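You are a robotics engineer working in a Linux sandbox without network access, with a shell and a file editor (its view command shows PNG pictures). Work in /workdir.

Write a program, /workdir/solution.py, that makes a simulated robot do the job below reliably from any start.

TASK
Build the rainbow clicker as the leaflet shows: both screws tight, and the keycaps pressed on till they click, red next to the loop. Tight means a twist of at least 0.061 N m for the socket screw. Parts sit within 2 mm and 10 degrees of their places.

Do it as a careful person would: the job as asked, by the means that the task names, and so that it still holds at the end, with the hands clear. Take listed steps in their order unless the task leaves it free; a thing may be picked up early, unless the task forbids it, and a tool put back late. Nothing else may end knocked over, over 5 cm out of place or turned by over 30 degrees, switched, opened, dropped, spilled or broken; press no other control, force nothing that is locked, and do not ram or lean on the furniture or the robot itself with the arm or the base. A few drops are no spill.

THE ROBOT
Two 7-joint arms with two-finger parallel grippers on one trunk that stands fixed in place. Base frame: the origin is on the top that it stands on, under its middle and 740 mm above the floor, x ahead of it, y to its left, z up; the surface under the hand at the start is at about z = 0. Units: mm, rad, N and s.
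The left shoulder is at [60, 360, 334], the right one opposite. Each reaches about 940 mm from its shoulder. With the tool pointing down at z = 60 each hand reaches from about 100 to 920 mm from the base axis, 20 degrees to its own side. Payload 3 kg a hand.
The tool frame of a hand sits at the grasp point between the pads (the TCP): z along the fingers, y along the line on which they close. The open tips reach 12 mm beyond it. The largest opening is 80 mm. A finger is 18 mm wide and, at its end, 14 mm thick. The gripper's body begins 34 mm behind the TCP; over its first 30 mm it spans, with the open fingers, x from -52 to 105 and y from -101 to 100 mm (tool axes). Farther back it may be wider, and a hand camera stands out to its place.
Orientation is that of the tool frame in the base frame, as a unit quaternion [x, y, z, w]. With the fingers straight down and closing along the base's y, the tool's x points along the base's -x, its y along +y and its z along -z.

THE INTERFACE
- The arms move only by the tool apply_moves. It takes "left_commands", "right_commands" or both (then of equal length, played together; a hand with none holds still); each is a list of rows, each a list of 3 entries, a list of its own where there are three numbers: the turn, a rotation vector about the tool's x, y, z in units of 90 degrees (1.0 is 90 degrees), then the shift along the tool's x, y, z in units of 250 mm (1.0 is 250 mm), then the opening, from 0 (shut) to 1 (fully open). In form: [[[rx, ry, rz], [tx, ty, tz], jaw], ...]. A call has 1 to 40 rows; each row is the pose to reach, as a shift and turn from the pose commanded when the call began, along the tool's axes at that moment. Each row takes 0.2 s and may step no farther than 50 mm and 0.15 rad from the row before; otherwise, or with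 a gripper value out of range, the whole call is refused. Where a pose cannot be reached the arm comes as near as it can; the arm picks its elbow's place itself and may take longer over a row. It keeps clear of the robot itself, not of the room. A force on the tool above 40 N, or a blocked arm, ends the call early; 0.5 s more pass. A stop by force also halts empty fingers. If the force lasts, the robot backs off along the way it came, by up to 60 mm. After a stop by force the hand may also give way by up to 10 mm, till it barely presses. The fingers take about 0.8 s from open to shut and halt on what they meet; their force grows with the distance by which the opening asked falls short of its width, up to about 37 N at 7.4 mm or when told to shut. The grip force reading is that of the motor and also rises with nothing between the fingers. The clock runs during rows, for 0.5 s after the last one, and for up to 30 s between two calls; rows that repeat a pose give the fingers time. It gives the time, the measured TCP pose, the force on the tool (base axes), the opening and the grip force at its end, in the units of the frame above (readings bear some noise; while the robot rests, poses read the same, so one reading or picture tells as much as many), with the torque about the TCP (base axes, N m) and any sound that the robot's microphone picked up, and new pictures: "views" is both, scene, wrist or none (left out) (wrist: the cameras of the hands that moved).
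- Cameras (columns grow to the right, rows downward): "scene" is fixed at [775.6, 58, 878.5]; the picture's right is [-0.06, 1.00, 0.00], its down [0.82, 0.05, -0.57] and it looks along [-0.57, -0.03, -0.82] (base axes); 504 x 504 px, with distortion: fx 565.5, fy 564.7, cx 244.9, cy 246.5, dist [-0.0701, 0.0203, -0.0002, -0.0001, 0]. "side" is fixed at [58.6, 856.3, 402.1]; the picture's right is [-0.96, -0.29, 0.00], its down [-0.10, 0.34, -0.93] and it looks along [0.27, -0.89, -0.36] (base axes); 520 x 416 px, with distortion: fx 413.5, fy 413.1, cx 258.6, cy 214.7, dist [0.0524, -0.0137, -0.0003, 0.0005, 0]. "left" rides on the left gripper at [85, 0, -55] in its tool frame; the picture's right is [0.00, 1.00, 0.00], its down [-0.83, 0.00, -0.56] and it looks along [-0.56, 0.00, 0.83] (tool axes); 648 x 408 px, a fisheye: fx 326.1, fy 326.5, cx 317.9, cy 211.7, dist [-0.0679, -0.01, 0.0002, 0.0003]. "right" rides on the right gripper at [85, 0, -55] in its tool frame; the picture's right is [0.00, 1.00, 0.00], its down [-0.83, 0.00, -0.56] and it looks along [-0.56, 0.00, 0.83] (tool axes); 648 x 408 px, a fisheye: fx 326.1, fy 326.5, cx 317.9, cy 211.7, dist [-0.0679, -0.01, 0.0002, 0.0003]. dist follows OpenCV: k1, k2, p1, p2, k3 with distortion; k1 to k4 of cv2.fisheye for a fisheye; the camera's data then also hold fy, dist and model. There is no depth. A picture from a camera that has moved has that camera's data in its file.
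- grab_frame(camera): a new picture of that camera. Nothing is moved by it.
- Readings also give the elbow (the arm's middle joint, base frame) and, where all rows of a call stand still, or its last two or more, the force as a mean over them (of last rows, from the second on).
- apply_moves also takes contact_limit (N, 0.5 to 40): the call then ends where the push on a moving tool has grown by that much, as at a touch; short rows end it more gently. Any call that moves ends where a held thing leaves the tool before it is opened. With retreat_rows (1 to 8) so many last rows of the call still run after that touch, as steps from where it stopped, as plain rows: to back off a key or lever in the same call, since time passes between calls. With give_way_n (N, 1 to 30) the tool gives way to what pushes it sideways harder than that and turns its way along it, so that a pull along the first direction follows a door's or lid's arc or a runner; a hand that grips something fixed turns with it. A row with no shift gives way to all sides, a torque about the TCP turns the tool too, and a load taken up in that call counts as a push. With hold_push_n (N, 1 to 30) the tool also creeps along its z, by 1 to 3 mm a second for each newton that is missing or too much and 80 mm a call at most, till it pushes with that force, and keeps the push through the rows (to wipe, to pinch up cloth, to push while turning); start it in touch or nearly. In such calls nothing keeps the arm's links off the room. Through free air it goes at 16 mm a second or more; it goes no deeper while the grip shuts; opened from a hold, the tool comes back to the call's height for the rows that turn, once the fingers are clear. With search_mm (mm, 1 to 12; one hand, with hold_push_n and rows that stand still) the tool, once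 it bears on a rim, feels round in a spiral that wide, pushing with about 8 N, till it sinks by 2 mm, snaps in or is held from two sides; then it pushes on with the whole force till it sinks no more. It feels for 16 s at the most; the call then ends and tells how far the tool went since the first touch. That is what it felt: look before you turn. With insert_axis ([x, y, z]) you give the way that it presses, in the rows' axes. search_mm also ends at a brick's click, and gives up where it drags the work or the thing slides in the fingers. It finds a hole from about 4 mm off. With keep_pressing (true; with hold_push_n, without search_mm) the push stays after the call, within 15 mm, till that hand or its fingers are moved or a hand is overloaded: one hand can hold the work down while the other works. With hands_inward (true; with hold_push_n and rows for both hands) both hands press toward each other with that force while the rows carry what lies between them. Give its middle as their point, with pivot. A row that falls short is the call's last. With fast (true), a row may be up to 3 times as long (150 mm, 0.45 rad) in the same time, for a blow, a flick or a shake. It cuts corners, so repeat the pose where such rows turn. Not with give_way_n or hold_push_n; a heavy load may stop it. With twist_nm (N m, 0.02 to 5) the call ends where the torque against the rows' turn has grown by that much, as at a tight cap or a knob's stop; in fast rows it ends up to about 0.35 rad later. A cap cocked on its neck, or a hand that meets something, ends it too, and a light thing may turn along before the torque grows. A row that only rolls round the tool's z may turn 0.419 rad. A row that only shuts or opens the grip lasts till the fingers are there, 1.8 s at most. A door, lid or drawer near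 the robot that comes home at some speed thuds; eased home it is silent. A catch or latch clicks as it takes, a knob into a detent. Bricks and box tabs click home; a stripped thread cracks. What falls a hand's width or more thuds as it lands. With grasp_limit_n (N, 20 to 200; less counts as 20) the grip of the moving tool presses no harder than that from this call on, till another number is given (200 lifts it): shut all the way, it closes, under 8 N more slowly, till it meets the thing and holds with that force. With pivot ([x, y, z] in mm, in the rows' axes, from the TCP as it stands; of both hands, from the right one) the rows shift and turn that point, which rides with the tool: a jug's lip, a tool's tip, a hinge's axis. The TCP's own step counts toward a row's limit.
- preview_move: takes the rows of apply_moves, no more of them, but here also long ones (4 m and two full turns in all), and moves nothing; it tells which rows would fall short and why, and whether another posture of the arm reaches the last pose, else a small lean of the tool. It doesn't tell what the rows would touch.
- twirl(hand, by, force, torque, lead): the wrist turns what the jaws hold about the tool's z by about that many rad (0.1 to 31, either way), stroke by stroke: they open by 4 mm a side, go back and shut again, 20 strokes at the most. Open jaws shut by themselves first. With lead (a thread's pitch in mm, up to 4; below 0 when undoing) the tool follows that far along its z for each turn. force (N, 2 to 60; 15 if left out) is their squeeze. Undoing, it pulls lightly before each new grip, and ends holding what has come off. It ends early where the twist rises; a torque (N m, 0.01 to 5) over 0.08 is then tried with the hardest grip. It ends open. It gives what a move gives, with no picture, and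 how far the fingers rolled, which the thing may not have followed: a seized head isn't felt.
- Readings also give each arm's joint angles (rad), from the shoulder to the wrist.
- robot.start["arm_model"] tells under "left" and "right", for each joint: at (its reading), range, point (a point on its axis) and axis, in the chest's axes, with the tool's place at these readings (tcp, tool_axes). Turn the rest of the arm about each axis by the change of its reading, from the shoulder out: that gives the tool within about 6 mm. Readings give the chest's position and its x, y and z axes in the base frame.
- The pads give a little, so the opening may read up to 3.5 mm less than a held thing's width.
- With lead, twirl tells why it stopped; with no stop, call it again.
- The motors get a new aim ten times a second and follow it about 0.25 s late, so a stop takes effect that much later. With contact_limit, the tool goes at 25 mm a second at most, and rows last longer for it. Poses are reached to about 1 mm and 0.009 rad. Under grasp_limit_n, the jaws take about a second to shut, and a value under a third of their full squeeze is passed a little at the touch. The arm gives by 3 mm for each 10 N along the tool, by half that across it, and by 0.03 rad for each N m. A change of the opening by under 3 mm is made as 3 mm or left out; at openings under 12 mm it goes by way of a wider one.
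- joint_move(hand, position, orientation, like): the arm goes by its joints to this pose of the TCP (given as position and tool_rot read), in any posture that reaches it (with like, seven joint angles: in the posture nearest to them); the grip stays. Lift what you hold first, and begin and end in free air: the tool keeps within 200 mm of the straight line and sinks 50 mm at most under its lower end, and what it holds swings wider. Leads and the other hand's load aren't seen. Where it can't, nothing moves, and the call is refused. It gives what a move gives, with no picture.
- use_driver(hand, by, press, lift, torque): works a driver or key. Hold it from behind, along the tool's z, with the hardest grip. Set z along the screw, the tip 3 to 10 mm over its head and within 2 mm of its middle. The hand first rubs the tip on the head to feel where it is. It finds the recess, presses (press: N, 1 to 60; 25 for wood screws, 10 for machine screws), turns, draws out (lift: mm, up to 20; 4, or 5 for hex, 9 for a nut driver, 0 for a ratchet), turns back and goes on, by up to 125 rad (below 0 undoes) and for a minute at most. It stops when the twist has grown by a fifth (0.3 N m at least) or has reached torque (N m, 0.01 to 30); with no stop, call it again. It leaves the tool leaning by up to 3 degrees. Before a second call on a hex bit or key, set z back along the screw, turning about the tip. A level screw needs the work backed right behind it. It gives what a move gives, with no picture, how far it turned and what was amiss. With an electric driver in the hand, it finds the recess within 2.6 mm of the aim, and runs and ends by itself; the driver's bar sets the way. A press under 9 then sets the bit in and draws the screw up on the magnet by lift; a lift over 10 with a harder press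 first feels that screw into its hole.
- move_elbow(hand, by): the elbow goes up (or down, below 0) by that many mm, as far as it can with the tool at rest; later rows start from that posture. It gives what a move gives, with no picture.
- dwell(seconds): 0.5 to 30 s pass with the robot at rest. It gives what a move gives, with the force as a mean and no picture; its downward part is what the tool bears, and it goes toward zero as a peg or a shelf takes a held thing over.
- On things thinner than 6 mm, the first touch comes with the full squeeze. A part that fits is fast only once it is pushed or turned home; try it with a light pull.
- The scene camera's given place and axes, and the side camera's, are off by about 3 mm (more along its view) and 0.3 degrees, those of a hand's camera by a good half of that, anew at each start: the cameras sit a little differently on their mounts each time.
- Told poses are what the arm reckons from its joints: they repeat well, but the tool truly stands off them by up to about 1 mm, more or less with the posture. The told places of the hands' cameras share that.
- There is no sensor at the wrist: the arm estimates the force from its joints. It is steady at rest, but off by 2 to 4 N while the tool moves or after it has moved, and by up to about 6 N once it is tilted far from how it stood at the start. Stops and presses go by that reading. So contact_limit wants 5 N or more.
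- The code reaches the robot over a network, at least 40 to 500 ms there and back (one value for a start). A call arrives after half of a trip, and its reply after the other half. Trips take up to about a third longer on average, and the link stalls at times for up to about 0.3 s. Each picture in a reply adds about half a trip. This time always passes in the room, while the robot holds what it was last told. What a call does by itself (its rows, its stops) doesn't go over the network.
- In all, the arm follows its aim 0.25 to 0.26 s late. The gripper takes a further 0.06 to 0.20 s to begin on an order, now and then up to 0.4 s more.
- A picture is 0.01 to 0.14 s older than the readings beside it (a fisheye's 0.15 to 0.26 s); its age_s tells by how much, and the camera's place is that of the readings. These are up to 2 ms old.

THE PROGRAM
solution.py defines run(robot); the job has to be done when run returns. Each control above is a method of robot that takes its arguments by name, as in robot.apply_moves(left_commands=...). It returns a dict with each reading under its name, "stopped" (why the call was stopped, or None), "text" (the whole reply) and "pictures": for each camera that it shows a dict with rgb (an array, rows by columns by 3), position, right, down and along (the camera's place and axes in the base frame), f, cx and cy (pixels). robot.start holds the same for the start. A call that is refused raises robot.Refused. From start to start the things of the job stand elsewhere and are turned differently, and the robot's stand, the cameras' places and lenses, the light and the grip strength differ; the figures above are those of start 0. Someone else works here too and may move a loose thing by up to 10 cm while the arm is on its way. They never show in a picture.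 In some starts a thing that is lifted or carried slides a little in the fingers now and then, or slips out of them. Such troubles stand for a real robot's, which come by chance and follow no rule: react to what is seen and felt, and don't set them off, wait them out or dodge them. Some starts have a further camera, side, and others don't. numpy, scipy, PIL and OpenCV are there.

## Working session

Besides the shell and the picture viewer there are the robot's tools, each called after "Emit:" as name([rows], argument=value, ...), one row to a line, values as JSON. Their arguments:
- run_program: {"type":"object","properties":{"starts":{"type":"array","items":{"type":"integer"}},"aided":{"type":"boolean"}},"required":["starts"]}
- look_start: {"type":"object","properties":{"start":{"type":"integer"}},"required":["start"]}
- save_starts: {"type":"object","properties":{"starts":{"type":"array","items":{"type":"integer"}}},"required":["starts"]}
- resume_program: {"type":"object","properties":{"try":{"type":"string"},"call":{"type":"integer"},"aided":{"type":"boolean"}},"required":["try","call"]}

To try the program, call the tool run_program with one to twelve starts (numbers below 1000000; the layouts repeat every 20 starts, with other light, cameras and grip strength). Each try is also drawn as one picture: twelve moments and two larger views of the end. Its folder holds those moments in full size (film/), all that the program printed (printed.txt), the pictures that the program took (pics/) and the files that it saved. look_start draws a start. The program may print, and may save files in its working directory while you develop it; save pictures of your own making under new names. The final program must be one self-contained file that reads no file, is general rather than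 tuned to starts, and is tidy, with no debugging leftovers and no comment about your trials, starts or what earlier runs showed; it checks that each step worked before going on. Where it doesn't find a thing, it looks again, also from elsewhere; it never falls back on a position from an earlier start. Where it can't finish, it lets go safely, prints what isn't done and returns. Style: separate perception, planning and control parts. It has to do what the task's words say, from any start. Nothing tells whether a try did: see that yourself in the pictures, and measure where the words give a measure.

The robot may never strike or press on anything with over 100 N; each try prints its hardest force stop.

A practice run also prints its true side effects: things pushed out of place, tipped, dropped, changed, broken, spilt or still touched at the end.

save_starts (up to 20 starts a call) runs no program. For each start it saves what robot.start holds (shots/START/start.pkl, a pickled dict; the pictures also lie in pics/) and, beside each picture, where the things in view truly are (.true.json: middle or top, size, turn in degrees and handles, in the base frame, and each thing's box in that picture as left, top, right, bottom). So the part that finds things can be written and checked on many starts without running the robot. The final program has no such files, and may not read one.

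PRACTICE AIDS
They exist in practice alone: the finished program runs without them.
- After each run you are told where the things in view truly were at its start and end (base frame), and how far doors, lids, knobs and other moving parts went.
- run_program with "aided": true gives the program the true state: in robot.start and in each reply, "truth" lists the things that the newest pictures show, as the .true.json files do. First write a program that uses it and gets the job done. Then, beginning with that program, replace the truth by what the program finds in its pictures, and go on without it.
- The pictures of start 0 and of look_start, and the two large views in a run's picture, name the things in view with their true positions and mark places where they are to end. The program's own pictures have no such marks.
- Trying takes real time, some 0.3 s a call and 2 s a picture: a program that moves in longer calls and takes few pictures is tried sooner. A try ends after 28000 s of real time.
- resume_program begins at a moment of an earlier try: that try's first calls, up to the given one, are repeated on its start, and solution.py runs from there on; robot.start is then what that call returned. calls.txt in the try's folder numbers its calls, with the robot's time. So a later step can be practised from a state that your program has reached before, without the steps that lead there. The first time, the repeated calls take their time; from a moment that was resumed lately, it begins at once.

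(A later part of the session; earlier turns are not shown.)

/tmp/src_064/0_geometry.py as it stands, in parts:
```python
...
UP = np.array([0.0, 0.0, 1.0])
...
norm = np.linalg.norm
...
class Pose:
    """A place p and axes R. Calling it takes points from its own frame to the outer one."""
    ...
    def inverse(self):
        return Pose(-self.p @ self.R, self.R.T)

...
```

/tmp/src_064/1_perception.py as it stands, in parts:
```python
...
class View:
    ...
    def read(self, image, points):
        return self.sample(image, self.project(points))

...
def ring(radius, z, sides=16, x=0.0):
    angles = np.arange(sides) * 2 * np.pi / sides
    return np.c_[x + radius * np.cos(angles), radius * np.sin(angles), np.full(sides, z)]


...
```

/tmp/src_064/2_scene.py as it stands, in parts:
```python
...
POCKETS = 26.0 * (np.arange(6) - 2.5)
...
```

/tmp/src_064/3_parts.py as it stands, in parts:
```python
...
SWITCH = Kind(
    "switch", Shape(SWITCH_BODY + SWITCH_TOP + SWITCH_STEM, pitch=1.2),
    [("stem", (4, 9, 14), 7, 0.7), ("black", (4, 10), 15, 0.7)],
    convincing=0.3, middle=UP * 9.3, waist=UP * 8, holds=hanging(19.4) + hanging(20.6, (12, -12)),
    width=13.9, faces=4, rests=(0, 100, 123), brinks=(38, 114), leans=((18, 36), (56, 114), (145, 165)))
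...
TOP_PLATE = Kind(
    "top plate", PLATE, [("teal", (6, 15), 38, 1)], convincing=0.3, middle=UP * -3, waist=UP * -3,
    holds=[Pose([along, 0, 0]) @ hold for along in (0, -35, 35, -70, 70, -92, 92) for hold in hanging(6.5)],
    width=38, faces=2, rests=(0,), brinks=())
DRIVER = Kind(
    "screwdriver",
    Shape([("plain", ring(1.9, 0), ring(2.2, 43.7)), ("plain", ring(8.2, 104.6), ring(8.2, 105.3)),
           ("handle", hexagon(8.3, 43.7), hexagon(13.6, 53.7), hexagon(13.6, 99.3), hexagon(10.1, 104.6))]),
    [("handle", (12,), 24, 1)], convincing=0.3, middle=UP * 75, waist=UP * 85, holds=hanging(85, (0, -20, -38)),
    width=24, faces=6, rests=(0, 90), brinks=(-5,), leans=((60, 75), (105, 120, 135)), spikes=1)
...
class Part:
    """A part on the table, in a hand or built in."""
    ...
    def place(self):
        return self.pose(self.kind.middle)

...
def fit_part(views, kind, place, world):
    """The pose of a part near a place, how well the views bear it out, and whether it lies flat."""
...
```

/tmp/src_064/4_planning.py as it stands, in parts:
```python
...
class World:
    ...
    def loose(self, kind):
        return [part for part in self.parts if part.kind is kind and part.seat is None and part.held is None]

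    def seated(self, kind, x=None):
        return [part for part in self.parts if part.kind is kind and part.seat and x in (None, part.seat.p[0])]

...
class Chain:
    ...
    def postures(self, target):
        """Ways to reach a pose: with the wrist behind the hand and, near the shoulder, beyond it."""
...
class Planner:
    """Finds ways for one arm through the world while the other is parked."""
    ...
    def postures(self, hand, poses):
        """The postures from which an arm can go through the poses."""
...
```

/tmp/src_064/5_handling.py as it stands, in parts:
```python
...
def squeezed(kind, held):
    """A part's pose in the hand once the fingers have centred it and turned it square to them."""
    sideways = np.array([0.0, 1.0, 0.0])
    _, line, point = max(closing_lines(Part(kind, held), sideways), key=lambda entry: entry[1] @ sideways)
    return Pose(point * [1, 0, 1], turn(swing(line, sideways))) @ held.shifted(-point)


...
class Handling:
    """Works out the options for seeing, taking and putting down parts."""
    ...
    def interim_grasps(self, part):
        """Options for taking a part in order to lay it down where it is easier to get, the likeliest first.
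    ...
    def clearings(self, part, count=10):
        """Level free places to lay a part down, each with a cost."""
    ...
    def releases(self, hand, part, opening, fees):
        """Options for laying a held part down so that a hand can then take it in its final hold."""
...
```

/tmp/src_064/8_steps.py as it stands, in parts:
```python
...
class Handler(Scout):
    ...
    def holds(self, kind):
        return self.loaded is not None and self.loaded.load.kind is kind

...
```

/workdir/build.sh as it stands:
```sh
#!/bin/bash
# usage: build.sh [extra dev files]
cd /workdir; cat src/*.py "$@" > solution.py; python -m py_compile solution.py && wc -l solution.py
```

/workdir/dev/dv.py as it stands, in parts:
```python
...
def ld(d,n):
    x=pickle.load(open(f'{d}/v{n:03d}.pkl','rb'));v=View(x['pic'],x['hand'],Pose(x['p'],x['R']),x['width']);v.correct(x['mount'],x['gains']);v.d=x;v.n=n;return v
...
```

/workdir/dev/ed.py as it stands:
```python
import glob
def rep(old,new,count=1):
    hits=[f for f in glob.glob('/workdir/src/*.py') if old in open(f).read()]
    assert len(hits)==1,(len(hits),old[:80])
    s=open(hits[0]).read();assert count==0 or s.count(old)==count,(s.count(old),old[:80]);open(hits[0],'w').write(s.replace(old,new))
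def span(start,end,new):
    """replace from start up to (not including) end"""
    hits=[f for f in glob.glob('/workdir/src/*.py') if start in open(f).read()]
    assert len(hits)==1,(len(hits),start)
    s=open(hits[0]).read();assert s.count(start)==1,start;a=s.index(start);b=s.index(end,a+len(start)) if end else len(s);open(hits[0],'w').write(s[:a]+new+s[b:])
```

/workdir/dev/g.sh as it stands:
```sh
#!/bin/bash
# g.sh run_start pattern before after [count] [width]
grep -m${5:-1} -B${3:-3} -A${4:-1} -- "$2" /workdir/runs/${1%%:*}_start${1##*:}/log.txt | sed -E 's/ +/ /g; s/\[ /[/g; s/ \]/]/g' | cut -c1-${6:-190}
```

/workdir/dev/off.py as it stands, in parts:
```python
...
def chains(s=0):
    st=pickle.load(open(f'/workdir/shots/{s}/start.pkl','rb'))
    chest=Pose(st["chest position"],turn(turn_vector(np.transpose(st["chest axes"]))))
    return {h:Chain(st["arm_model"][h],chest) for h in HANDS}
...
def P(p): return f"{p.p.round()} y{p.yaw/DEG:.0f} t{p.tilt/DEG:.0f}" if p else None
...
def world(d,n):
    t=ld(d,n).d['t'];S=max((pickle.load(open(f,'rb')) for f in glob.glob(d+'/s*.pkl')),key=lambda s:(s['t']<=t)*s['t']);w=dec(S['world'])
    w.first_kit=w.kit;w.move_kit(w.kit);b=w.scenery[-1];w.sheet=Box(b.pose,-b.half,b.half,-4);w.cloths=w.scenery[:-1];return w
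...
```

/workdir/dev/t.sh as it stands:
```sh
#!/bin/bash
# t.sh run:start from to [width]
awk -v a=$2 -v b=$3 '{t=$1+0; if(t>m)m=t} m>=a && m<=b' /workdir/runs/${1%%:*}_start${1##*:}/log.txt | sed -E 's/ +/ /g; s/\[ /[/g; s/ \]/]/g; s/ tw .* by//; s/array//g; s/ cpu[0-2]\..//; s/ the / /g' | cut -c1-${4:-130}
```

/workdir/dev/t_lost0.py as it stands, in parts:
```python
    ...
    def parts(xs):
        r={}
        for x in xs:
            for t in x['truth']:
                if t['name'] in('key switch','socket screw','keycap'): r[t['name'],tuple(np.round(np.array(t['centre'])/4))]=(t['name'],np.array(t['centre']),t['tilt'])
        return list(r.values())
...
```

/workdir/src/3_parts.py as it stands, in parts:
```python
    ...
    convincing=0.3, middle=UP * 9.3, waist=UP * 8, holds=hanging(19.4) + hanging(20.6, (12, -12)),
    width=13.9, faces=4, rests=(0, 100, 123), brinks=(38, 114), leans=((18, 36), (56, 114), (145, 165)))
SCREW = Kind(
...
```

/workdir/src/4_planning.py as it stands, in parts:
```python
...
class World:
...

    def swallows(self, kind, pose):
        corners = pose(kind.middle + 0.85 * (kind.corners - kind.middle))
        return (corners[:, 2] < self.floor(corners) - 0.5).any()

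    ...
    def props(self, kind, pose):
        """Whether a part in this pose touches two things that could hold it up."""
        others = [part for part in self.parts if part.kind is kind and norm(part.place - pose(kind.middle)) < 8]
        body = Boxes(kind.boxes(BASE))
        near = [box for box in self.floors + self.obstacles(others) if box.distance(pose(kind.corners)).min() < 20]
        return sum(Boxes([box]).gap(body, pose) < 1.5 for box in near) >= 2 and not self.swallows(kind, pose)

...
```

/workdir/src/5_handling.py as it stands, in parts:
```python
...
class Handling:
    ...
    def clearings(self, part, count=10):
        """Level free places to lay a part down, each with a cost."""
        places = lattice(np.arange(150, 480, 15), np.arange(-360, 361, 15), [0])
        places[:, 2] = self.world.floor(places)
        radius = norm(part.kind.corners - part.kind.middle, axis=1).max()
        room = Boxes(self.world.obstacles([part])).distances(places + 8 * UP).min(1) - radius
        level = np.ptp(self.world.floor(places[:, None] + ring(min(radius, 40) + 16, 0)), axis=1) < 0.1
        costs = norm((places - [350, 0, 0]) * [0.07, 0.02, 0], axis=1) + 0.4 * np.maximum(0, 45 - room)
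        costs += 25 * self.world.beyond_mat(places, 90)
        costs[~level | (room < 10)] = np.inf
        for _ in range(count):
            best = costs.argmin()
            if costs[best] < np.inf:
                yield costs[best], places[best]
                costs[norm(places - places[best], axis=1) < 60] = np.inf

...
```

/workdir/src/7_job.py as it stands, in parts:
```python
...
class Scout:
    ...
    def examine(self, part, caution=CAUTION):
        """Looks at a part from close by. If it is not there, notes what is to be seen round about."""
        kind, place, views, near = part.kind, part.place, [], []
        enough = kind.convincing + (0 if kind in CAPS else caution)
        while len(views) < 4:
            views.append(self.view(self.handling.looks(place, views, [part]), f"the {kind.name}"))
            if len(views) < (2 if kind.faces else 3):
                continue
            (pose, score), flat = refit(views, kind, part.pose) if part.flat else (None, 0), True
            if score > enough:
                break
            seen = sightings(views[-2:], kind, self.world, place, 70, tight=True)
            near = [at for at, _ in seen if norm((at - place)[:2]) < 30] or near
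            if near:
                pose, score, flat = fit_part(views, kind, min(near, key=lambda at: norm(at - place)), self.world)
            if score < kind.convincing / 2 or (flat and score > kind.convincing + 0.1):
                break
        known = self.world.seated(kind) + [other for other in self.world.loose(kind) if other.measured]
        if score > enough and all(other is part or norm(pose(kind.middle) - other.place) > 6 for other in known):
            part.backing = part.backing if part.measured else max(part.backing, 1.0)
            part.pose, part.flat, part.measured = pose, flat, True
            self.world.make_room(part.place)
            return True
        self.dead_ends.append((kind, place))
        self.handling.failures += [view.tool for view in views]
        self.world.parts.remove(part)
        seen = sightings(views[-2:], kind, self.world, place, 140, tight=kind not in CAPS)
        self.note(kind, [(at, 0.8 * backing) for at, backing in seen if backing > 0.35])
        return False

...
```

```bash
cd /workdir && cat dev/hooks.py && cat dev/drops.py && dev/t.sh 065:1 1900 2100 | cut -c1-260 | head -70
```

```text
# ---- practice hooks
import pickle, time, sys, traceback
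np.set_printoptions(precision=2, suppress=True, linewidth=200)
_log = open('log.txt', 'w'); _S = dict(t=0., n=0, truth=None, t0=time.time(), job=None)
def log(*a): print(f"{_S['t']:6.1f}", *[round(float(x), 2) if isinstance(x, (float, np.floating)) else x for x in a], file=_log, flush=True)
def P(p): return f"{p.p.round(2)} y{p.yaw/DEG:.1f} t{p.tilt/DEG:.1f}" if p else None
def hook(cls, name):
    def deco(f):
        g = getattr(cls, name) if cls else globals()[name]
        w = lambda *a, **k: f(g, *a, **k)
        setattr(cls, name, w) if cls else globals().__setitem__(name, w)
    return deco
@hook(Arm, 'play')
def _(f, s, *a, **k):
    r = f(s, *a, **k); _S['t'] = s.reply['time_s']
    if (r and 'torque' not in r) or s.reply.get('heard'): log('   STOP' if r else '   HEARD', s.hand, r and r.split('hand): ')[-1].split('; the comm')[0], s.reply.get('heard'), s.reading('contact_force'), s.width)
    return r
@hook(Arm, 'look')
def _(f, s):
    if _S['t'] - _S.get('begun', 1e9) > 900: raise TimeoutError
    v = f(s); v.n = _S['n']; _S['n'] += 1; v.truth = _S['truth'] = s.reply.get('truth'); w = _S['job'].world
    pickle.dump(dict(pic=v.picture, hand=s.hand, p=s.pose.p, R=s.pose.R, width=s.width, mount=s.mount, gains=s.gains, truth=v.truth, t=_S['t'],
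                     kit=w and (w.kit.p, w.kit.R), case=w and (w.case.p, w.case.R), q=s.joints, held=s.load and (s.load.kind.name, s.load.held.p, s.load.held.R)), open(f'v{v.n:03d}.pkl', 'wb'))
    return v
@hook(Arm, 'can_pass')
def _(f, s, poses):
    g = s.robot.preview_move; box = []
    class Spy:
        Refused = s.robot.Refused
        def preview_move(_, **k):
            try: box.append(g(**k))
            except Exception as e: box.append(dict(text=repr(e))); raise
            return box[-1]
    real = s.robot; s.robot = Spy()
    try: r = f(s, poses)
    finally: s.robot = real
    if not r: log('   preview no', s.hand, P(poses[-1]), len(poses[::-(len(poses) // 20 + 1)]), box[-1]['text'].split('(', 1)[-1][:90].replace('\n', ' ').replace('the arm would meet the ', ''))
    return r
@hook(Pilot, 'assume')
def _(f, s, arm, q):
    q0 = arm.joints; r = f(s, arm, q); _S['t'] = arm.reply['time_s']
    if not r or np.abs(arm.joints - q).max() > 0.2: log('   POSTURE', arm.hand, r, q0, q, arm.joints)
    return r
@hook(Pilot, 'change_posture')
def _(f, s, o, q):
    t = _S['t']; r = f(s, o, q)
    if _S['t'] > t + 1: log('   change', r, f"{_S['t'] - t:.0f}s")
    return r
@hook(Pilot, 'take')
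def _(f, s, options, what, *x):
    t = time.process_time(); o, a = f(s, options, what, *x); t = time.process_time() - t
    if not what.startswith(('see the kit', 'park', 'see the table')) or t > 3: log('  take', what, o.hand, f'c{o.cost:.0f}', P(o.poses[-1]), a.joints.round(1), f'cpu{t:.1f}')
    return o, a
@hook(Scout, '__init__')
def _(f, s, robot): f(s, robot); _S['job'] = s
_old = Setback.__init__
def _new(s, *a): _old(s, *a); log('SETBACK', *a, f"v{_S['n']-1}")
Setback.__init__ = _new
def T(kind, place):
    nm = {'switch': 'key switch', 'screw': 'socket screw', 'screwdriver': 'hex screwdriver', 'top plate': 'top plate'}.get(kind.name, 'keycap')
    ts = [t for t in _S['truth'] or [] if t['name'] == nm]
    if not ts: return ''
    t = min(ts, key=lambda t: norm(place - t['centre'])); return f"TRUE {(t['centre'] - place).round(1)} y{t['yaw']} t{t['tilt']}"
def C(kind, pose): return pose(UP * (kind.corners[:, 2].max() + kind.corners[:, 2].min()) / 2)
@hook(None, 'fit_part')
def _(f, views, kind, place, world):
    r = f(views, kind, place, world); log('  fit', kind.name, [v.n for v in views], P(r[0]), f's{r[1]:.2f}', r[2], T(kind, C(kind, r[0]))); return r
@hook(Scout, 'learn_table')
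def _(f, s):
    f(s); log('kit', P(s.world.kit), ' '.join(f'{p.kind.name[:3]}{p.place[:2].round()}{p.backing:.2f}' for p in s.world.parts))
_last = {}
@hook(None, 'align')
def _(f, views, shape, pose, *a, **k):
    r = f(views, shape, pose, *a, **k); fr = sys._getframe(2).f_code.co_name
    fr = sys._getframe(3).f_code.co_name if fr == 'refit' else fr
    if fr not in ('fit_part', 'examine', '<listcomp>', 'fit_plate', 'fit_driver', 'fit_case', 'best_near', 'find_head'):
        kind = next((k for k in [SWITCH, SCREW, TOP_PLATE, DRIVER] + CAPS if k.shape is shape), None)
        log('   ', fr, f'v{views[-1].n}', 'd', ((r.p - pose.p) @ views[-1].tool.levelled().R), (pose.twist_to(r)[3:] / DEG).round(1), f'ag{agreement(views, shape, r)[0]:.2f} es{edge_share(views, shape, r):.2f}', T(kind, C(kind, r)) if kind else '')
        pickle.dump((views[-1].n, fr, shape.solids, shape.marks, shape.pitch, r.p, r.R), open('fits.pkl', 'ab'))
    return r
@hook(None, 'fit_driver')
def _(f, v, e):
    r = f(v, e); log('    fit_driver', f'v{v.n}', r and ((r.p - e.p) @ v.tool.levelled().R, (e.twist_to(r)[3:] / DEG).round(1), T(DRIVER, C(DRIVER, r)))); return r
@hook(Arm, 'press')
def _(f, s, depth):
    z = s.pose.p[2]; r = f(s, depth); log('    press', depth, 'went', z - s.pose.p[2], 'to', s.pose.p[2] - _S['job'].world.kit.p[2], s.reading('contact_force'), s.width); return r
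@hook(Arm, 'grip')
def _(f, s, o):
    f(s, o)
    if o == 0: log('    grip', s.width, s.reading('contact_force'), s.reading('finger_force'))
KINDS = {k.name: k for k in [SWITCH, SCREW, TOP_PLATE, DRIVER] + CAPS}
def enc(x):
    if isinstance(x, Kind): return ('K', x.name)
    if isinstance(x, (Pose, Box, Part, World)): return ('O', type(x).__name__, {k: enc(v) for k, v in vars(x).items()})
    return [enc(v) for v in x] if isinstance(x, list) else x
def dec(x):
    if isinstance(x, tuple) and x[0] == 'K': return KINDS[x[1]]
    if isinstance(x, tuple) and x[0] == 'O': o = object.__new__(globals()[x[1]]); vars(o).update({k: dec(v) for k, v in x[2].items()}); return o
    return [dec(v) for v in x] if isinstance(x, list) else x
@hook(Job, 'attempt')
def _(f, s, step, **k):
    n = _S['step'] = _S.get('step', -1) + (getattr(step, '__name__', '') != 'make_way'); arg = getattr(step, 'args', [''])[-1]
    _S['t'] = max(a.reply['time_s'] for a in s.arms.values())
    log('STEP', n, getattr(step, 'func', step).__name__, getattr(arg, 'name', arg), f"real {time.time() - _S['t0']:.0f}")
    if s.world: pickle.dump(dict(step=n, t=_S['t'], world=enc(s.world), loop=s.loop_side, active=s.pilot.active, arms={h: (a.mount, a.gains, a.opening, bool(a.load)) for h, a in s.arms.items()}), open(f's{n}.pkl', 'wb'))
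    _S['begun'] = _S['t']
    try: return f(s, step, **k)
    except Exception as e:
        log('GIVEUP', repr(e)); _S['begun'] = 1e9; _S['bad'] = _S.get('bad', 0) + 1; print('GIVEUP', n)
        if not isinstance(e, (Setback, TimeoutError)): log(traceback.format_exc())
        if _S['bad'] > 3: raise SystemExit
        for _ in range(3):
            with suppress(Setback):
                s.recover(None)
                if s.loaded: s.put_down(s.loaded)
                break
RESUME = None
@hook(Job, 'steps')
def _(f, s):
    steps = list(f(s))
    if RESUME:
        d = pickle.loads(RESUME[0]); s.world = dec(d['world']); s.loop_side = d['loop']; s.surveys = 1; _S['step'] = d['step'] - 1
        pl = Planner(s.chains, s.world); s.handling, s.pilot = Handling(pl), Pilot(s.arms, pl, d['active'])
        for h, (m, g, o, l) in d['arms'].items():
            a = s.arms[h]; a.mount, a.gains, a.opening = m, g, o; a.load = next(p for p in s.world.parts if p.held) if l else None
        steps = (steps[:1] + steps[2:])[d["step"]:RESUME[1]]
    return steps
@hook(None, 'run')
def _(f, robot):
    try: f(robot)
    except BaseException as e: log(traceback.format_exc()); print('CRASH', repr(e)[:150])
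@hook(Scout, 'feel_case')
def _(f, s, hand):
    r = f(s, hand); log('  felt', hand, r, 'case z', s.world.case.p[2]); return r
@hook(None, 'loop_side')
def _(f, views, case):
    log('  loop', [round(edge_share(views, LOOP, case @ Pose([111 * side, 0, 0])), 2) for side in (-1, 1)]); return f(views, case)
@hook(Arm, 'spin')
def _(f, s, tip, angles, **k):
    c = _S['job'].world.case; a = c.inverse(s.pose(tip)); F = s.reading('contact_force'); y = s.pose; t = s.reading('torque')[2]
    r = f(s, tip, angles, **k)
    if 'twist_nm' in k: log('    spin', a.round(1), F[2], '->', c.inverse(s.pose(tip)).round(1), s.reading('contact_force').round(), 'tw', t, s.reading('torque')[2], 'by', s.turned_from(y), 'STOP' * r)
    return r
@hook(Job, 'measure_tip')
def _(f, s, arm, *a):
    h = arm.load.held; f(s, arm, *a); log('    tip', h.p, '->', arm.load.held.p)
@hook(Arm, 'raise_elbow')
def _(f, s):
    q = s.joints; f(s); log('   elbow', q, s.joints)
@hook(Arm, 'press_till_click')
def _(f, s):
    f(s); log('    click', s.clicked, 'at', s.pose.p[2] - _S['job'].world.kit.p[2])
@hook(Arm, 'feel_round')
def _(f, s):
    p = s.pose.p; f(s); log('    feel_round', s.pose.p - p, s.reading('contact_force'))
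@hook(None, 'find_head')
def _(f, vs, c, seat):
    r = f(vs, c, seat); log('    screw_lean', [v.n for v in vs], r and (r.p - c(seat.p)), T(SCREW, c(seat.p + UP * 8.4))); return r
@hook(None, 'shank_shows')
def _(f, *a):
    r = f(*a); log('    shank_shows', r); return r
@hook(None, 'fit_case')
def _(f, views, shape, e, *a):
    r = f(views, shape, e, *a); log('    fit_case', f'v{views[-1].n}', r and (e.twist_to(r)[[0, 1, 5]] / [1, 1, DEG]), r and f'ag{agreement(views, shape, r)[0]:.2f} es{edge_share(views, shape, r):.2f}')
    if r: pickle.dump((views[-1].n, 'measure_case', shape.solids, shape.marks, shape.pitch, r.p, r.R), open('fits.pkl', 'ab'))
    return r
# practice only: lets each part fall once on its way, to exercise the recovery
_R = {}
@hook(Handler, 'pick')
def _(f, s, part, option, arm):
    _S['fuse'] = None; f(s, part, option, arm)
    rng = _R.setdefault('rng', np.random.default_rng(int(abs(s.world.kit.p[0]) * 1000)))
    if _S['step'] not in _R and 0 < _S['step'] < 19 and rng.random() < (0.85 if sys._getframe(2).f_code.co_name == 'seize' else 0.25):
        _S['fuse'] = rng.random() * 1.6; _S['flat'] = rng.random()
def _drop(s, rest):
    log('DROP', s.load.kind.name, _S['job'].world.kit.inverse(s.pose.p).round()); _R[_S['step']] = 1; _S['fuse'] = None
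    s.opening = s.width + 8; o = s.pose.inverse; s.play([o @ p for p in rest[:1]] or [BASE]); s.grip(0.0)
    raise Bump('forced drop')
@hook(Arm, 'run')
def _(f, s, poses, **k):
    if s.load and _S.get('fuse') is not None and poses:
        c = _S['job'].pilot.latest[0]; arriving = norm(poses[-1].p - c.p) < 3 and norm(s.pose.p - c.p) > 20
        if arriving and _S['fuse'] < 1.3:
            n = min(len(poses), int(_S['fuse'] * len(poses)))
            if n: f(s, poses[:n], **k)
            _drop(s, poses[n:])
        if 'contact_limit' in k:
            n = int(_S['flat'] * len(poses))
            if n: f(s, poses[:n], **k)
            _drop(s, [])
    return f(s, poses, **k)
@hook(Handler, 'let_go')
def _(f, s, *a, **k):
    _S['fuse'] = None; return f(s, *a, **k)
1901.5 take see screwdriver right c4 [442.95 -243.43 88.52] y150.0 t120.0 [-0.2 0.6 0.2 2.1 0.4 1.4 0.3]
1905.1 take see screwdriver right c3 [390.54 -253.59 133.34] y180.0 t180.0 [-0. -0.2 0.4 2.9 0.2 0.4 0.2]
1906.0 fit_standing_driver v171 d [-0.46 0.01 0.] [0.2 -0.1 -2.6] ag-0.51 es0.05 TRUE [73.9 148.6 -49.9] y-9.0 t90
1906.0 fit_standing_driver v171 d [0.74 1.73 1.04] [-1.2 -3.4 -1.] ag-0.54 es0.07 TRUE [64.9 148.2 -52.2] y-9.0 t90
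1906.0 fit_standing_driver v171 d [-5.72 1.02 1.13] [3. -2.4 -24.5] ag-0.53 es0.10 TRUE [65.3 139.8 -52.6] y-9.0 t90
1906.0 fit_standing_driver v171 d [-1.75 4.28 0.1] [2. -4.8 -11.3] ag-0.48 es0.07 TRUE [76.7 140.6 -52.] y-9.0 t90
1906.0 fit_standing_driver v171 d [0.8 1.41 1.36] [0.6 -3. 2.1] ag-0.48 es0.09 TRUE [83.5 146.4 -52.1] y-9.0 t90
1906.0 fit_standing_driver v171 d [-7.27 0.15 2.] [4.1 -1.8 5.] ag-0.48 es0.11 TRUE [75.3 153.7 -52.1] y-9.0 t90
1906.0 fit_standing_driver v171 d [-1.04 -1.37 1.87] [0. -1.2 4.1] ag-0.49 es0.07 TRUE [69.4 153.9 -52.1] y-9.0 t90
1909.4 take see screwdriver right c0 [427.06 -154.63 115.98] y180.0 t150.0 [0. 0.3 0.4 2.3 0.1 1. 0.4]
1916.2 take see screwdriver right c25 [377.84 -157.17 136.65] y30.0 t165.0 [0. 0. 0.5 2.6 0. 0.8 -3.1]
1920.8 take see screwdriver right c0 [401.42 -92.63 44.98] y-0.0 t150.0 [-1.3 -0.8 2.1 2.7 -0.5 -0.4 -1.6]
1921.8 elbow [-1.32 -0.76 2.1 2.71 -0.53 -0.38 -1.58] [-1.59 -0.58 2.55 2.73 0.41 -0.37 -2.47]
1927.0 take see screwdriver right c41 [407.39 -33.92 101.42] y60.0 t165.0 [-1.8 -0.4 2.5 2.3 0.2 0.8 -3.6]
1928.0 fit screwdriver [174, 175] [434.82 -157.64 -1.28] y157.6 t83.3 s0.44 False TRUE [0.4 -0.9 1.1] y-9.0 t90
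1937.9 take see screwdriver right c24 [451.33 -92.63 65.65] y180.0 t165.0 [-2. -0.4 2.7 2.6 -0.1 0. 0.8]
1938.8 fit screwdriver [174, 175, 176] [435.2 -157.38 6.41] y170.4 t89.9 s0.66 False TRUE [0.2 -1.6 -0.5] y-9.0 t90
1947.0 take see screwdriver right c42 [407.39 -151.33 101.42] y-60.0 t165.0 [-1.6 -0.2 2.1 2.6 0.9 0.6 -2.3]
1947.9 fit screwdriver [174, 175, 176, 177] [435.5 -157.33 6.09] y171.3 t90.1 s0.57 False TRUE [0.4 -1.7 0.] y-9.0 t90
1947.9 SETBACK found no way to take screwdriver v177
1963.8 take get at screwdriver right c593 [445.13 -83.12 22.42] y-3.0 t136.0 [-1.8 -0.5 2.5 2.4 -2.1 0.4 -0.2]
1964.8 pick v178 d [-0.93 0.03 0.] [0.1 -0.2 0.] ag0.71 es0.48 TRUE [1.2 -1.8 0.] y-9.0 t90
1970.7 grip 58.5 [-3.5 -1.2 2.3] 29.2
1973.6 SETBACK found no way to reach holder v178
1973.6 SETBACK found no way to lay screwdriver down v178
1974.5 grip 58.5 [-3.1 -0.6 0.9] 29.9
1980.7 take go back right c0 [407.39 -151.33 101.42] y-60.0 t165.0 [-0.9 0.3 1.2 2.7 -0.2 0.4 -1.6]
1980.7 SETBACK found no way to reach holder v178
1980.7 SETBACK found no way to lay screwdriver down v178
1981.7 grip 58.5 [-2.4 -1.8 0.7] 30.3
1988.6 take go back right c0 [451.33 -92.63 65.65] y180.0 t165.0 [0.4 0.3 0.1 2.5 -1.1 0.2 1.5]
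1988.6 SETBACK found no way to reach holder v178
1988.6 SETBACK found no way to lay screwdriver down v178
1989.5 grip 58.2 [-1.2 -1.3 2.5] 29.0
2000.4 take go back right c0 [407.39 -33.92 101.42] y60.0 t165.0 [0. 0.4 0.7 2.3 -0.5 0.9 -3.1]
2000.4 SETBACK found no way to reach holder v178
2000.4 SETBACK found no way to lay screwdriver down v178
2001.4 grip 58.2 [0.4 -2.3 0.4] 29.7
2008.1 take go back right c0 [401.42 -92.63 44.98] y-0.0 t150.0 [-1.4 -0.7 2.3 2.7 -0.1 -0.4 -2.]
2008.1 elbow [-1.41 -0.67 2.27 2.74 -0.12 -0.36 -1.97] [-1.48 -0.63 2.38 2.74 0.12 -0.36 -2.19]
2008.1 SETBACK found no way to reach holder v178
2008.1 SETBACK found no way to lay screwdriver down v178
2010.3 grip 58.2 [-1.5 -0.1 0.9] 29.6
2014.4 take go back right c0 [377.84 -157.17 136.65] y30.0 t165.0 [-1.6 0. 2.1 2.6 0. 0.8 -3.1]
2014.4 SETBACK found no way to reach holder v178
2014.4 SETBACK found no way to lay screwdriver down v178
2015.4 grip 58.2 [-1.3 1.3 1.4] 30.1
2024.9 take go back right c0 [427.06 -154.63 115.98] y180.0 t150.0 [-1.6 -0.5 2.1 2.3 0.7 1.2 -0.1]
2024.9 SETBACK found no way to reach holder v178
2024.9 SETBACK found no way to lay screwdriver down v178
2025.9 grip 58.2 [-0.2 -1.3 0.8] 29.2
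2028.8 take go back right c0 [390.54 -253.59 133.34] y180.0 t180.0 [-0.8 -0.4 1.3 2.8 0.7 0.6 -0.2]
2028.8 GIVEUP NoWay('found no way to lay screwdriver down')
2029.7 grip 58.2 [0.3 -0.6 1.8] 28.6
2030.8 SETBACK found no way to reach holder v178
2030.8 SETBACK found no way to lay screwdriver down v178
2031.8 grip 58.2 [1.1 -0.5 0.6] 29.2
2032.9 SETBACK found no way to reach holder v178
2032.9 SETBACK found no way to lay screwdriver down v178
2033.9 grip 58.2 [-1.7 -0.3 -1.4] 28.7
2035.0 elbow [-0.62 -0.57 1.07 2.83 0.74 0.77 -0.21] [-0.09 -0.35 0.46 2.87 0.27 0.61 0.12]
2035.0 SETBACK found no way to reach holder v178
2035.0 SETBACK found no way to lay screwdriver down v178
2036.8 STEP 11 tighten 94.0 real 2316
2036.8 SETBACK found no way to reach holder v178
2036.8 SETBACK found no way to lay screwdriver down v178
2037.8 grip 58.2 [-2.2 -1.4 2.3] 29.6
2042.3 take go back right c0 [442.95 -243.43 88.52] y150.0 t120.0 [-0.2 0.6 0.3 2.1 0.4 1.4 0.4]
2042.3 SETBACK found no way to reach holder v178
2042.3 SETBACK found no way to lay screwdriver down v178
```

```bash
cd /workdir && ./build.sh && cat > /tmp/a.py <<'E'
exec(open('/workdir/dev/off.py').read())
d='runs/065_start1'
w=world(d,178);H=Handling(Planner(chains(1),w))
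v=ld(d,178)
print([(p.kind.name,p.place.round(),p.measured,bool(p.seat),bool(p.held)) for p in w.parts])
w.parts=[p for p in w.parts if p.kind is not DRIVER]
pose,score,flat=fit_part([ld(d,n) for n in (174,175,176,177)],DRIVER,np.array([445,-83,10.]),w)
print(P(pose),score,flat,w.kit.inverse(pose.p),w.kit.inverse(pose(UP*105)))
part=Part(DRIVER,pose,1,True,flat);w.parts.append(part)
import time;t=time.time()
opts=list(itertools.islice(H.interim_grasps(part),30))
print(time.time()-t)
for o in opts[:40]: print(round(o.cost),o.hand,P(o.poses[1]),round(o.opening))
o=min(opts,key=lambda o:o.cost)
part.held=squeezed(DRIVER,o.poses[1].inverse@part.pose)
print(list(H.clearings(part)))
r=list(H.releases('right',part,58,{('right',DRIVER.holds[0]):0}))
print(len(r))
cv2.imwrite('pics/a.png',np.vstack([np.hstack([ld(d,n).picture['rgb'][...,::-1] for n in ns]) for ns in ((174,175),(176,178))]))
E
python /tmp/a.py
```

```text
3006 solution.py
[('red keycap', array([ 302., -216.,   11.]), False, False, False), ('orange keycap', array([ 158., -286.,    3.]), False, False, False), ('green keycap', array([ 76., -54.,   3.]), False, False, False), ('blue keycap', array([ 300., -260.,   11.]), False, False, False), ('purple keycap', array([ 257., -235.,   10.]), True, False, False), ('switch', array([252.,  53.,  24.]), False, True, False), ('switch', array([250.,  27.,  24.]), False, True, False), ('switch', array([249.,   1.,  24.]), False, True, False), ('switch', array([247., -25.,  24.]), False, True, False), ('switch', array([246., -50.,  24.]), False, True, False), ('switch', array([244., -76.,  24.]), False, True, False), ('top plate', array([248., -12.,  24.]), False, True, False), ('yellow keycap', array([ 308., -236.,   11.]), False, False, False), ('screw', array([253.,  82.,  29.]),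 True, True, False), ('screw', array([ 243., -105.,   29.]), True, True, False)]
[ 435. -157.    6.] y170 t90 0.5105367074396163 False [135.6  194.78   2.9 ] [ 31.27 206.61   3.06]
10.255160570144653
615 left [443. -83.  22.] y171 t180 75
615 right [443. -83.  22.] y171 t180 75
617 left [443. -83.  21.] y171 t165 75
617 right [443. -83.  21.] y171 t165 75
604 left [446. -83.  25.] y-9 t136 75
604 right [446. -83.  25.] y-9 t136 75
615 left [442. -82.  21.] y-9 t150 75
615 right [442. -82.  21.] y-9 t150 75
609 left [451. -84.  23.] y-9 t150 75
609 right [451. -84.  23.] y-9 t150 75
619 left [440. -82.  22.] y171 t180 75
619 right [440. -82.  22.] y171 t180 75
614 left [441. -82.  22.] y-9 t136 75
614 right [441. -82.  22.] y-9 t136 75
614 left [450. -84.  22.] y-9 t136 75
614 right [450. -84.  22.] y-9 t136 75
622 left [439. -82.  21.] y171 t165 75
622 right [439. -82.  21.] y171 t165 75
626 left [443. -83.  22.] y177 t180 76
626 right [443. -83.  22.] y177 t180 76
619 left [439. -82.  19.] y-9 t150 75
619 right [439. -82.  19.] y-9 t150 75
611 left [438. -82.  18.] y-9 t136 75
611 right [438. -82.  18.] y-9 t136 75
640 left [454. -84.  21.] y-9 t136 75
640 right [454. -84.  21.] y-9 t136 75
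591 left [446. -83.  23.] y-3 t136 76
591 right [446. -83.  23.] y-3 t136 76
599 left [451. -84.  23.] y-3 t150 76
599 right [451. -84.  23.] y-3 t150 76
[(np.float64(11.450780730372209), array([255.  , 360.  ,  -4.66]))]
0
```

View /workdir/pics/a.png

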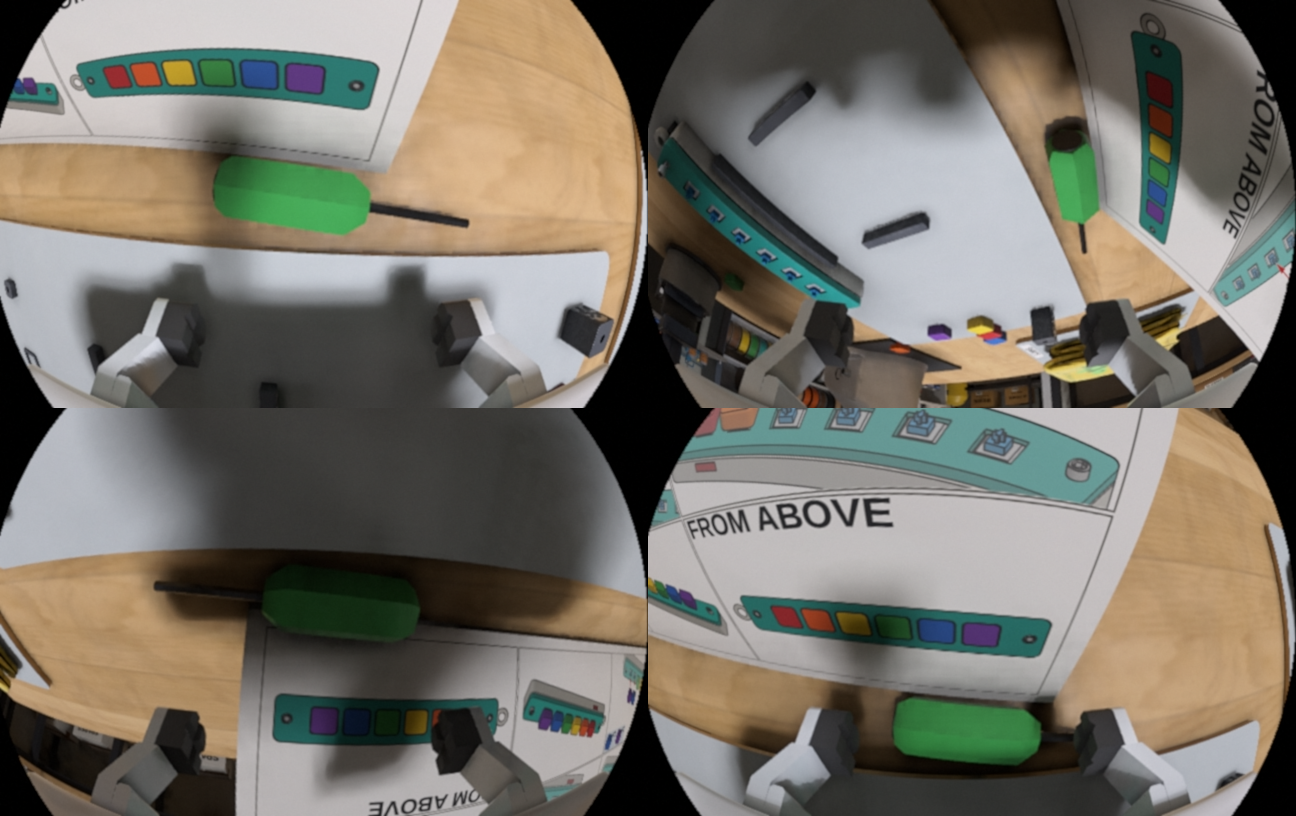

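```bash
cd /workdir && python - <<'E'
import sys;sys.path.insert(0,'dev')
from ed import *
rep("""        radius = norm(part.kind.corners - part.kind.middle, axis=1).max()
""","""        radius = norm(part.kind.bulk - part.kind.middle, axis=1).max()
""")
rep("ring(min(radius, 40) + 16, 0)","ring(radius + 16, 0)")
E
./build.sh; cat >> /tmp/a.py <<'E'
t=time.time()
for o in sorted(r,key=lambda o:o.cost)[:8]: print(round(o.cost),P(o.poses[1]),w.kit.inverse(o.poses[1].p).round(),len(list(H.planner.postures('right',o.poses))))
E
time python /tmp/a.py | tail -12
```

```text
3006 solution.py
599 left [451. -84.  23.] y-3 t150 76
599 right [451. -84.  23.] y-3 t150 76
[(np.float64(6.638347076806859), array([ 360.  , -150.  ,    3.34])), (np.float64(8.016389461596786), array([285.  , 330.  ,  -4.66])), (np.float64(10.960041058317254), array([225.  , 330.  ,  -4.66])), (np.float64(13.205142220038615), array([345.  , -15.  ,   3.34])), (np.float64(14.591367243548596), array([ 210.  , -360.  ,   -4.66])), (np.float64(15.021112541497843), array([360.  ,  90.  ,   3.34])), (np.float64(15.122486229966757), array([ 300.  , -150.  ,    3.34])), (np.float64(22.724292748826873), array([150.  , 270.  ,  -4.66])), (np.float64(25.23715152987566), array([150.  , 210.  ,  -4.66])), (np.float64(34.37243298188896), array([ 465.  , -240.  ,   -4.66]))]
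13
133 [ 373. -150.   28.] y-0 t165 [131. 132.  25.] 1
137 [373.  90.  28.] y-0 t165 [-108.  120.   24.] 1
137 [ 306. -139.   28.] y60 t165 [124.  65.  25.] 1
138 [ 300. -137.   28.] y90 t165 [122.  59.  25.] 1
146 [296. 324.  20.] y-30 t165 [-338.   31.   17.] 1
148 [280. 339.  27.] y120 t180 [-352.   15.   23.] 0
149 [285. 340.  27.] y90 t180 [-353.   19.   23.] 1
153 [290. 321.  27.] y-60 t180 [-335.   25.   23.] 1
real	0m17.564s
user	0m17.660s
sys	0m0.100s
```

```bash
cd /workdir && python dev/fv.py 065 4 0.6 5:26 5:27 5:30 5:31 12:113 12:114 12:117 12:118 8:68 8:69 8:70 8:71 17:78 17:79 17:80 17:81; cat dev/fv.py; dev/g.sh 065:17 "fit switch" 0 0 | cut -c1-200 | tail -30
```

```text
# usage: fv.py run cols scale [crop=x0,y0,x1,y1] n n n   (n or run:n)
exec(open('dev/dv.py').read())
a=sys.argv[1:];run,cols,sc=a[0],int(a[1]),float(a[2]);a=a[3:];box=(0,0,648,408)
if a[0].startswith('crop='): box=tuple(map(int,a[0][5:].split(',')));a=a[1:]
ims=[]
for x in a:
    d,n=x.split(':') if ':' in x else ('',x); d='runs/'+run+(f'_start{d}' if d else '');n=int(n);v=ld(d,n);F=[]
    try:
        f=open(d+'/fits.pkl','rb')
        while 1: F.append(pickle.load(f))
    except (EOFError,FileNotFoundError): pass
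    im=v.rgb[box[1]:box[3],box[0]:box[2]];im=im*min(2.5,215/np.percentile(im,97))
    im=np.clip(cv2.resize(im,None,fx=sc,fy=sc,interpolation=cv2.INTER_CUBIC),0,255).astype(np.uint8)
    for m,fr,so,ma,pi,p,R in F:
        if m==n:
            sh=Shape();sh.solids,sh.marks,sh.pitch=so,ma,pi;P=Pose(p,R)
            for _,_,px,_ in sh.lines(v,P,sh.hulls(v,P)):
                for q in px: cv2.circle(im,tuple(np.int32(np.round((q-box[:2]+.5)*sc-.5))),int(sc>1.5),(255,255,0) if 'case' in fr else (255,0,255),-1)
    cv2.putText(im,x,(2,14),0,.5,(255,0,0));ims.append(im)
mont(ims,cols)
 133.1 fit switch [18, 19] [418.91 277.36 5.87] y32.3 t0.0 s0.73 True TRUE [0.1 -0.4 -0.2] y32.0 t0
```

View /workdir/pics/a.png

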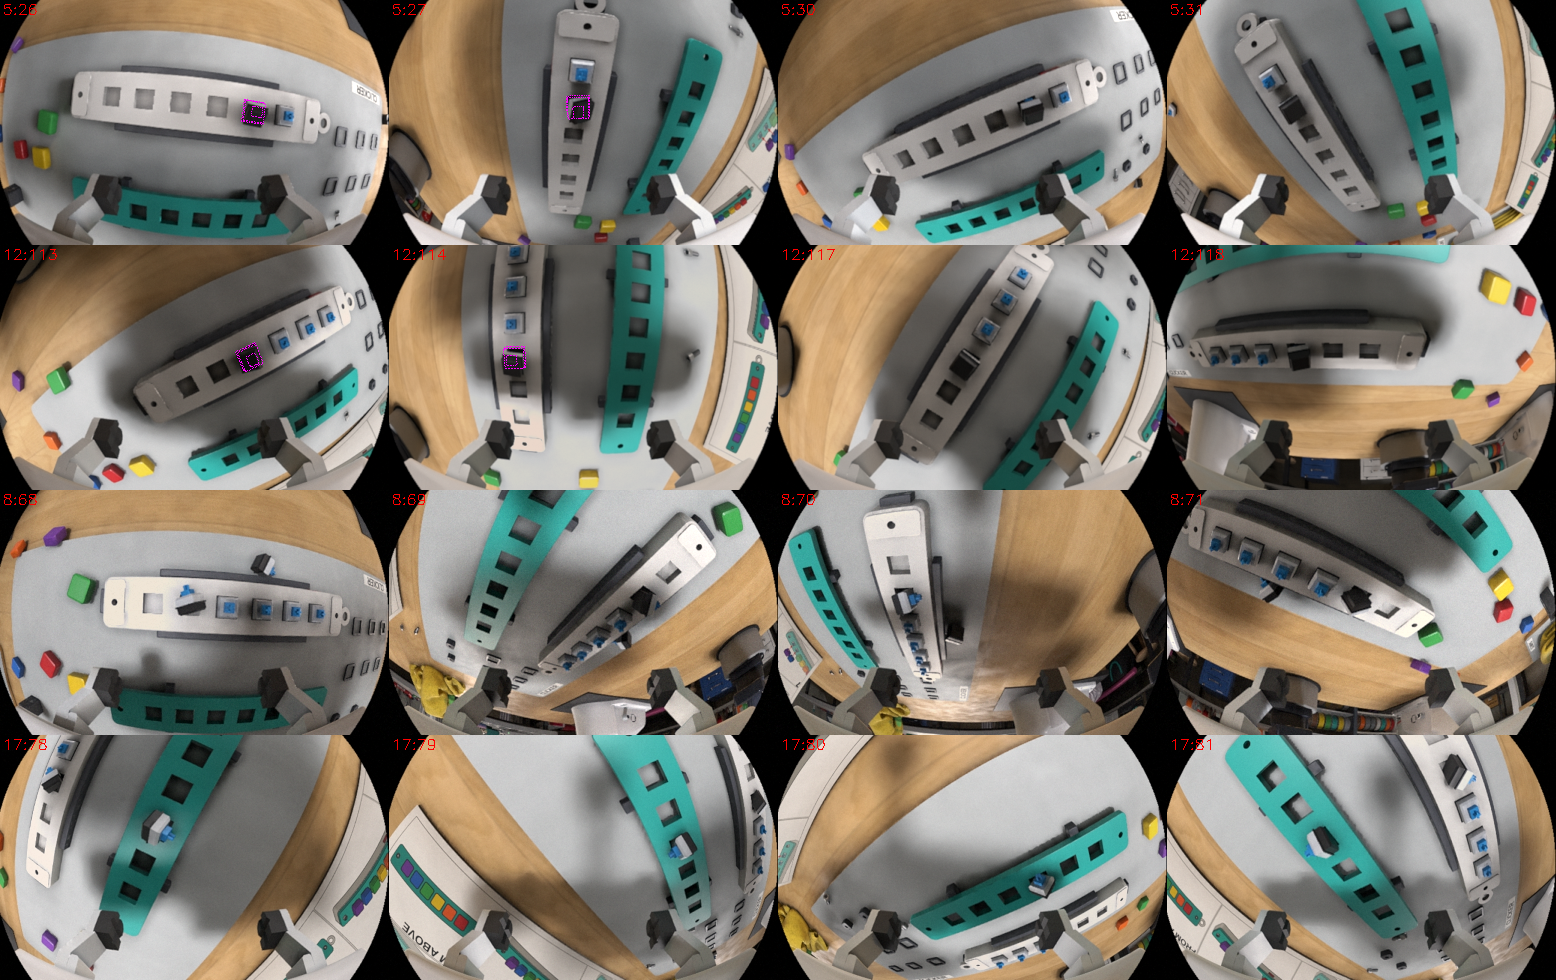

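```bash
cd /workdir && python - <<'E'
import sys;sys.path.insert(0,'dev')
from ed import *
rep('''    def swallows(self, kind, pose):
''','''    def mouths(self, place, reach):
        """The openings near a place that a part could sink into: empty pockets and the windows of the loose plate."""
        mouths = [self.case([x, 0, 0]) for x in POCKETS if not self.seated(SWITCH, x)]
        mouths += [plate.pose([x, 0, 0]) for plate in self.loose(TOP_PLATE) for x in POCKETS]
        return [mouth for mouth in mouths if norm((mouth - place)[:2]) < reach]

    def swallows(self, kind, pose):
''')
rep('''        """Whether a part in this pose touches two things that could hold it up."""
        others = [part for part in self.parts if part.kind is kind and norm(part.place - pose(kind.middle)) < 8]
''','''        """Whether a part in this pose is caught in an opening, or touches two things that could hold it up."""
        middle = pose(kind.middle)
        if any(-1 < middle[2] - mouth[2] < 9 for mouth in self.mouths(middle, 8)):
            return True
        others = [part for part in self.parts if part.kind is kind and norm(part.place - middle) < 8]
''')
rep('''        kind, place, views, near = part.kind, part.place, [], []
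''','''        kind, place, views = part.kind, part.place, []
        near = [mouth + UP * 3 for mouth in self.world.mouths(place, 20) if kind is SWITCH]
''')
rep("leans=((18, 36), (56, 114), (145, 165))","leans=((18, 36), (56, 85, 114), (140, 160))")
E
./build.sh; cat > /tmp/b.py <<'E'
exec(open('/workdir/dev/off.py').read())
import time
cases=[(5,(26,27,30,31),[-39,0,17.9]),(12,(113,114,117,118),[14.9,.4,19.2]),(14,(27,28,31,32),[-38.8,-.2,18.4]),(8,(68,69,70,71),[39.8,-4,20.3]),(17,(74,75,76,77),[11,-2.5,20.1]),(17,(78,79,80,81),[13.4,92.6,19.1])]
for s,ns,c in cases[int(sys.argv[1])::2]:
    d=f'runs/065_start{s}';w=world(d,ns[0]);H=Handling(Planner(chains(s),w));vs=[ld(d,n) for n in ns]
    w.case=Pose(*vs[0].d['case']);c=w.kit(c)
    w.parts=[p for p in w.parts if p.seat or p.kind is not SWITCH]
    m=w.mouths(c,12)[0]
    for k in (2,4):
        t=time.time();pose,sc,flat=fit_part(vs[:k],SWITCH,m+UP*3,w)
        print(s,k,(pose(SWITCH.middle)-c).round(1),P(pose),round(sc,2),flat,f'{time.time()-t:.1f}s')
    part=Part(SWITCH,pose,1,True,flat);w.parts.append(part);t=time.time()
    o=list(itertools.islice(H.interim_grasps(part),30));print('   grasps',len(o),f'{time.time()-t:.1f}s',[(round(x.cost),P(w.kit.inverse@x.poses[1]),round(x.opening)) for x in sorted(o,key=lambda x:x.cost)[:4:2]])
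    w.parts.remove(part)
    for e in w.mouths(c+w.kit.R[:,0]*26,12):
        for k in (2,4):
            pose,sc,flat=fit_part(vs[:k],SWITCH,e+UP*3,w);print('   empty',k,(pose(SWITCH.middle)-e).round(1),P(pose),round(sc,2),flat)
E
(python /tmp/b.py 0 > /tmp/b0.txt 2>&1 & python /tmp/b.py 1 > /tmp/b1.txt 2>&1; wait); cat /tmp/b0.txt /tmp/b1.txt
```

```text
3016 solution.py
5 2 [-0.1  0.5  1. ] [283.  89.  32.] y-101 t140 0.69 False 3.1s
5 4 [-0.2  0.2  0.8] [283.  89.  32.] y-11 t140 0.64 False 5.5s
   grasps 30 3.0s [(295, '[-36.   6.  29.] y-124 t180', 34), (297, '[-37.   4.  30.] y56 t165', 34)]
   empty 2 [-0.3 -4.2  1.5] [274.  68.  19.] y-95 t64 0.27 False
   empty 4 [-0.5 -1.   7.1] [274.  65.  20.] y-95 t9 0.03 False
14 2 [ 0.4  0.5 -0.2] [231.  66.  25.] y-175 t139 0.63 False 2.8s
14 4 [ 0.1  0.7 -0.3] [231.  66.  25.] y-176 t140 0.61 False 5.4s
   grasps 30 3.4s [(315, '[-36.  -6.  30.] y123 t180', 34), (318, '[-38.  -4.  32.] y-57 t165', 34)]
   empty 2 [ 0.2 -4.7  2.2] [238.  45.  16.] y-81 t78 0.23 False
   empty 4 [ 0.2 -4.6  2.2] [238.  45.  16.] y-81 t78 0.18 False
17 2 [ 0.5  2.2 -1.5] [257.  25.  24.] y-146 t87 0.62 False 2.8s
17 4 [0.1 1.  0.5] [256.  23.  26.] y-130 t89 0.62 False 5.6s
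   grasps 30 2.8s [(187, '[ 9. -2. 31.] y35 t136', 34), (197, '[13.  1. 31.] y-130 t151', 33)]
   empty 2 [-2.8 -3.8  1.2] [254.   5.  22.] y-38 t85 0.13 False
   empty 4 [-7.4 -3.9  9.3] [245.  -4.  22.] y21 t0 0.01 True
12 2 [0.9 0.3 0.8] [248. 129.  35.] y170 t155 0.63 False 3.0s
12 4 [ 0.7 -0.3  0.2] [248. 128.  35.] y170 t156 0.61 False 5.5s
   grasps 30 1.0s [(263, '[16.  1. 30.] y172 t165', 29), (267, '[15.  1. 31.] y172 t151', 29)]
   empty 2 [6.4 0.1 3.4] [245. 108.  25.] y-26 t85 0.14 False
   empty 4 [ 3.1 -0.5 -5.3] [247. 108.  26.] y-178 t152 0.09 False
8 2 [-0.5  0.4 -0. ] [273.  16.  25.] y-87 t86 0.45 False 2.8s
8 4 [ 0.2 -0.3  1.6] [273.  17.  27.] y-69 t89 0.46 False 5.3s
   grasps 30 2.4s [(231, '[43. -3. 37.] y104 t135', 28), (231, '[43. -3. 37.] y102 t131', 34)]
   empty 2 [ 0.9 -0.4 -0.4] [266. -12.  12.] y86 t8 0.1 False
   empty 4 [-8.2 -0.9  9.3] [258. -12.  22.] y-1 t0 0.06 True
17 2 [-0.8  0.5  0.3] [334.  30.  24.] y83 t82 0.58 False 2.9s
17 4 [-0.6  0.3  0.2] [334.  30.  24.] y81 t81 0.58 False 5.8s
   grasps 30 5.4s [(215, '[13. 93. 31.] y-83 t136', 35), (215, '[12. 93. 31.] y-72 t136', 35)]
   empty 2 [-0.7  5.1 -5.5] [343.   3.  22.] y-98 t136 -0.05 False
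   empty 4 [-0.3  0.1 -0.1] [344.   6.  30.] y1 t164 -0.07 False
```

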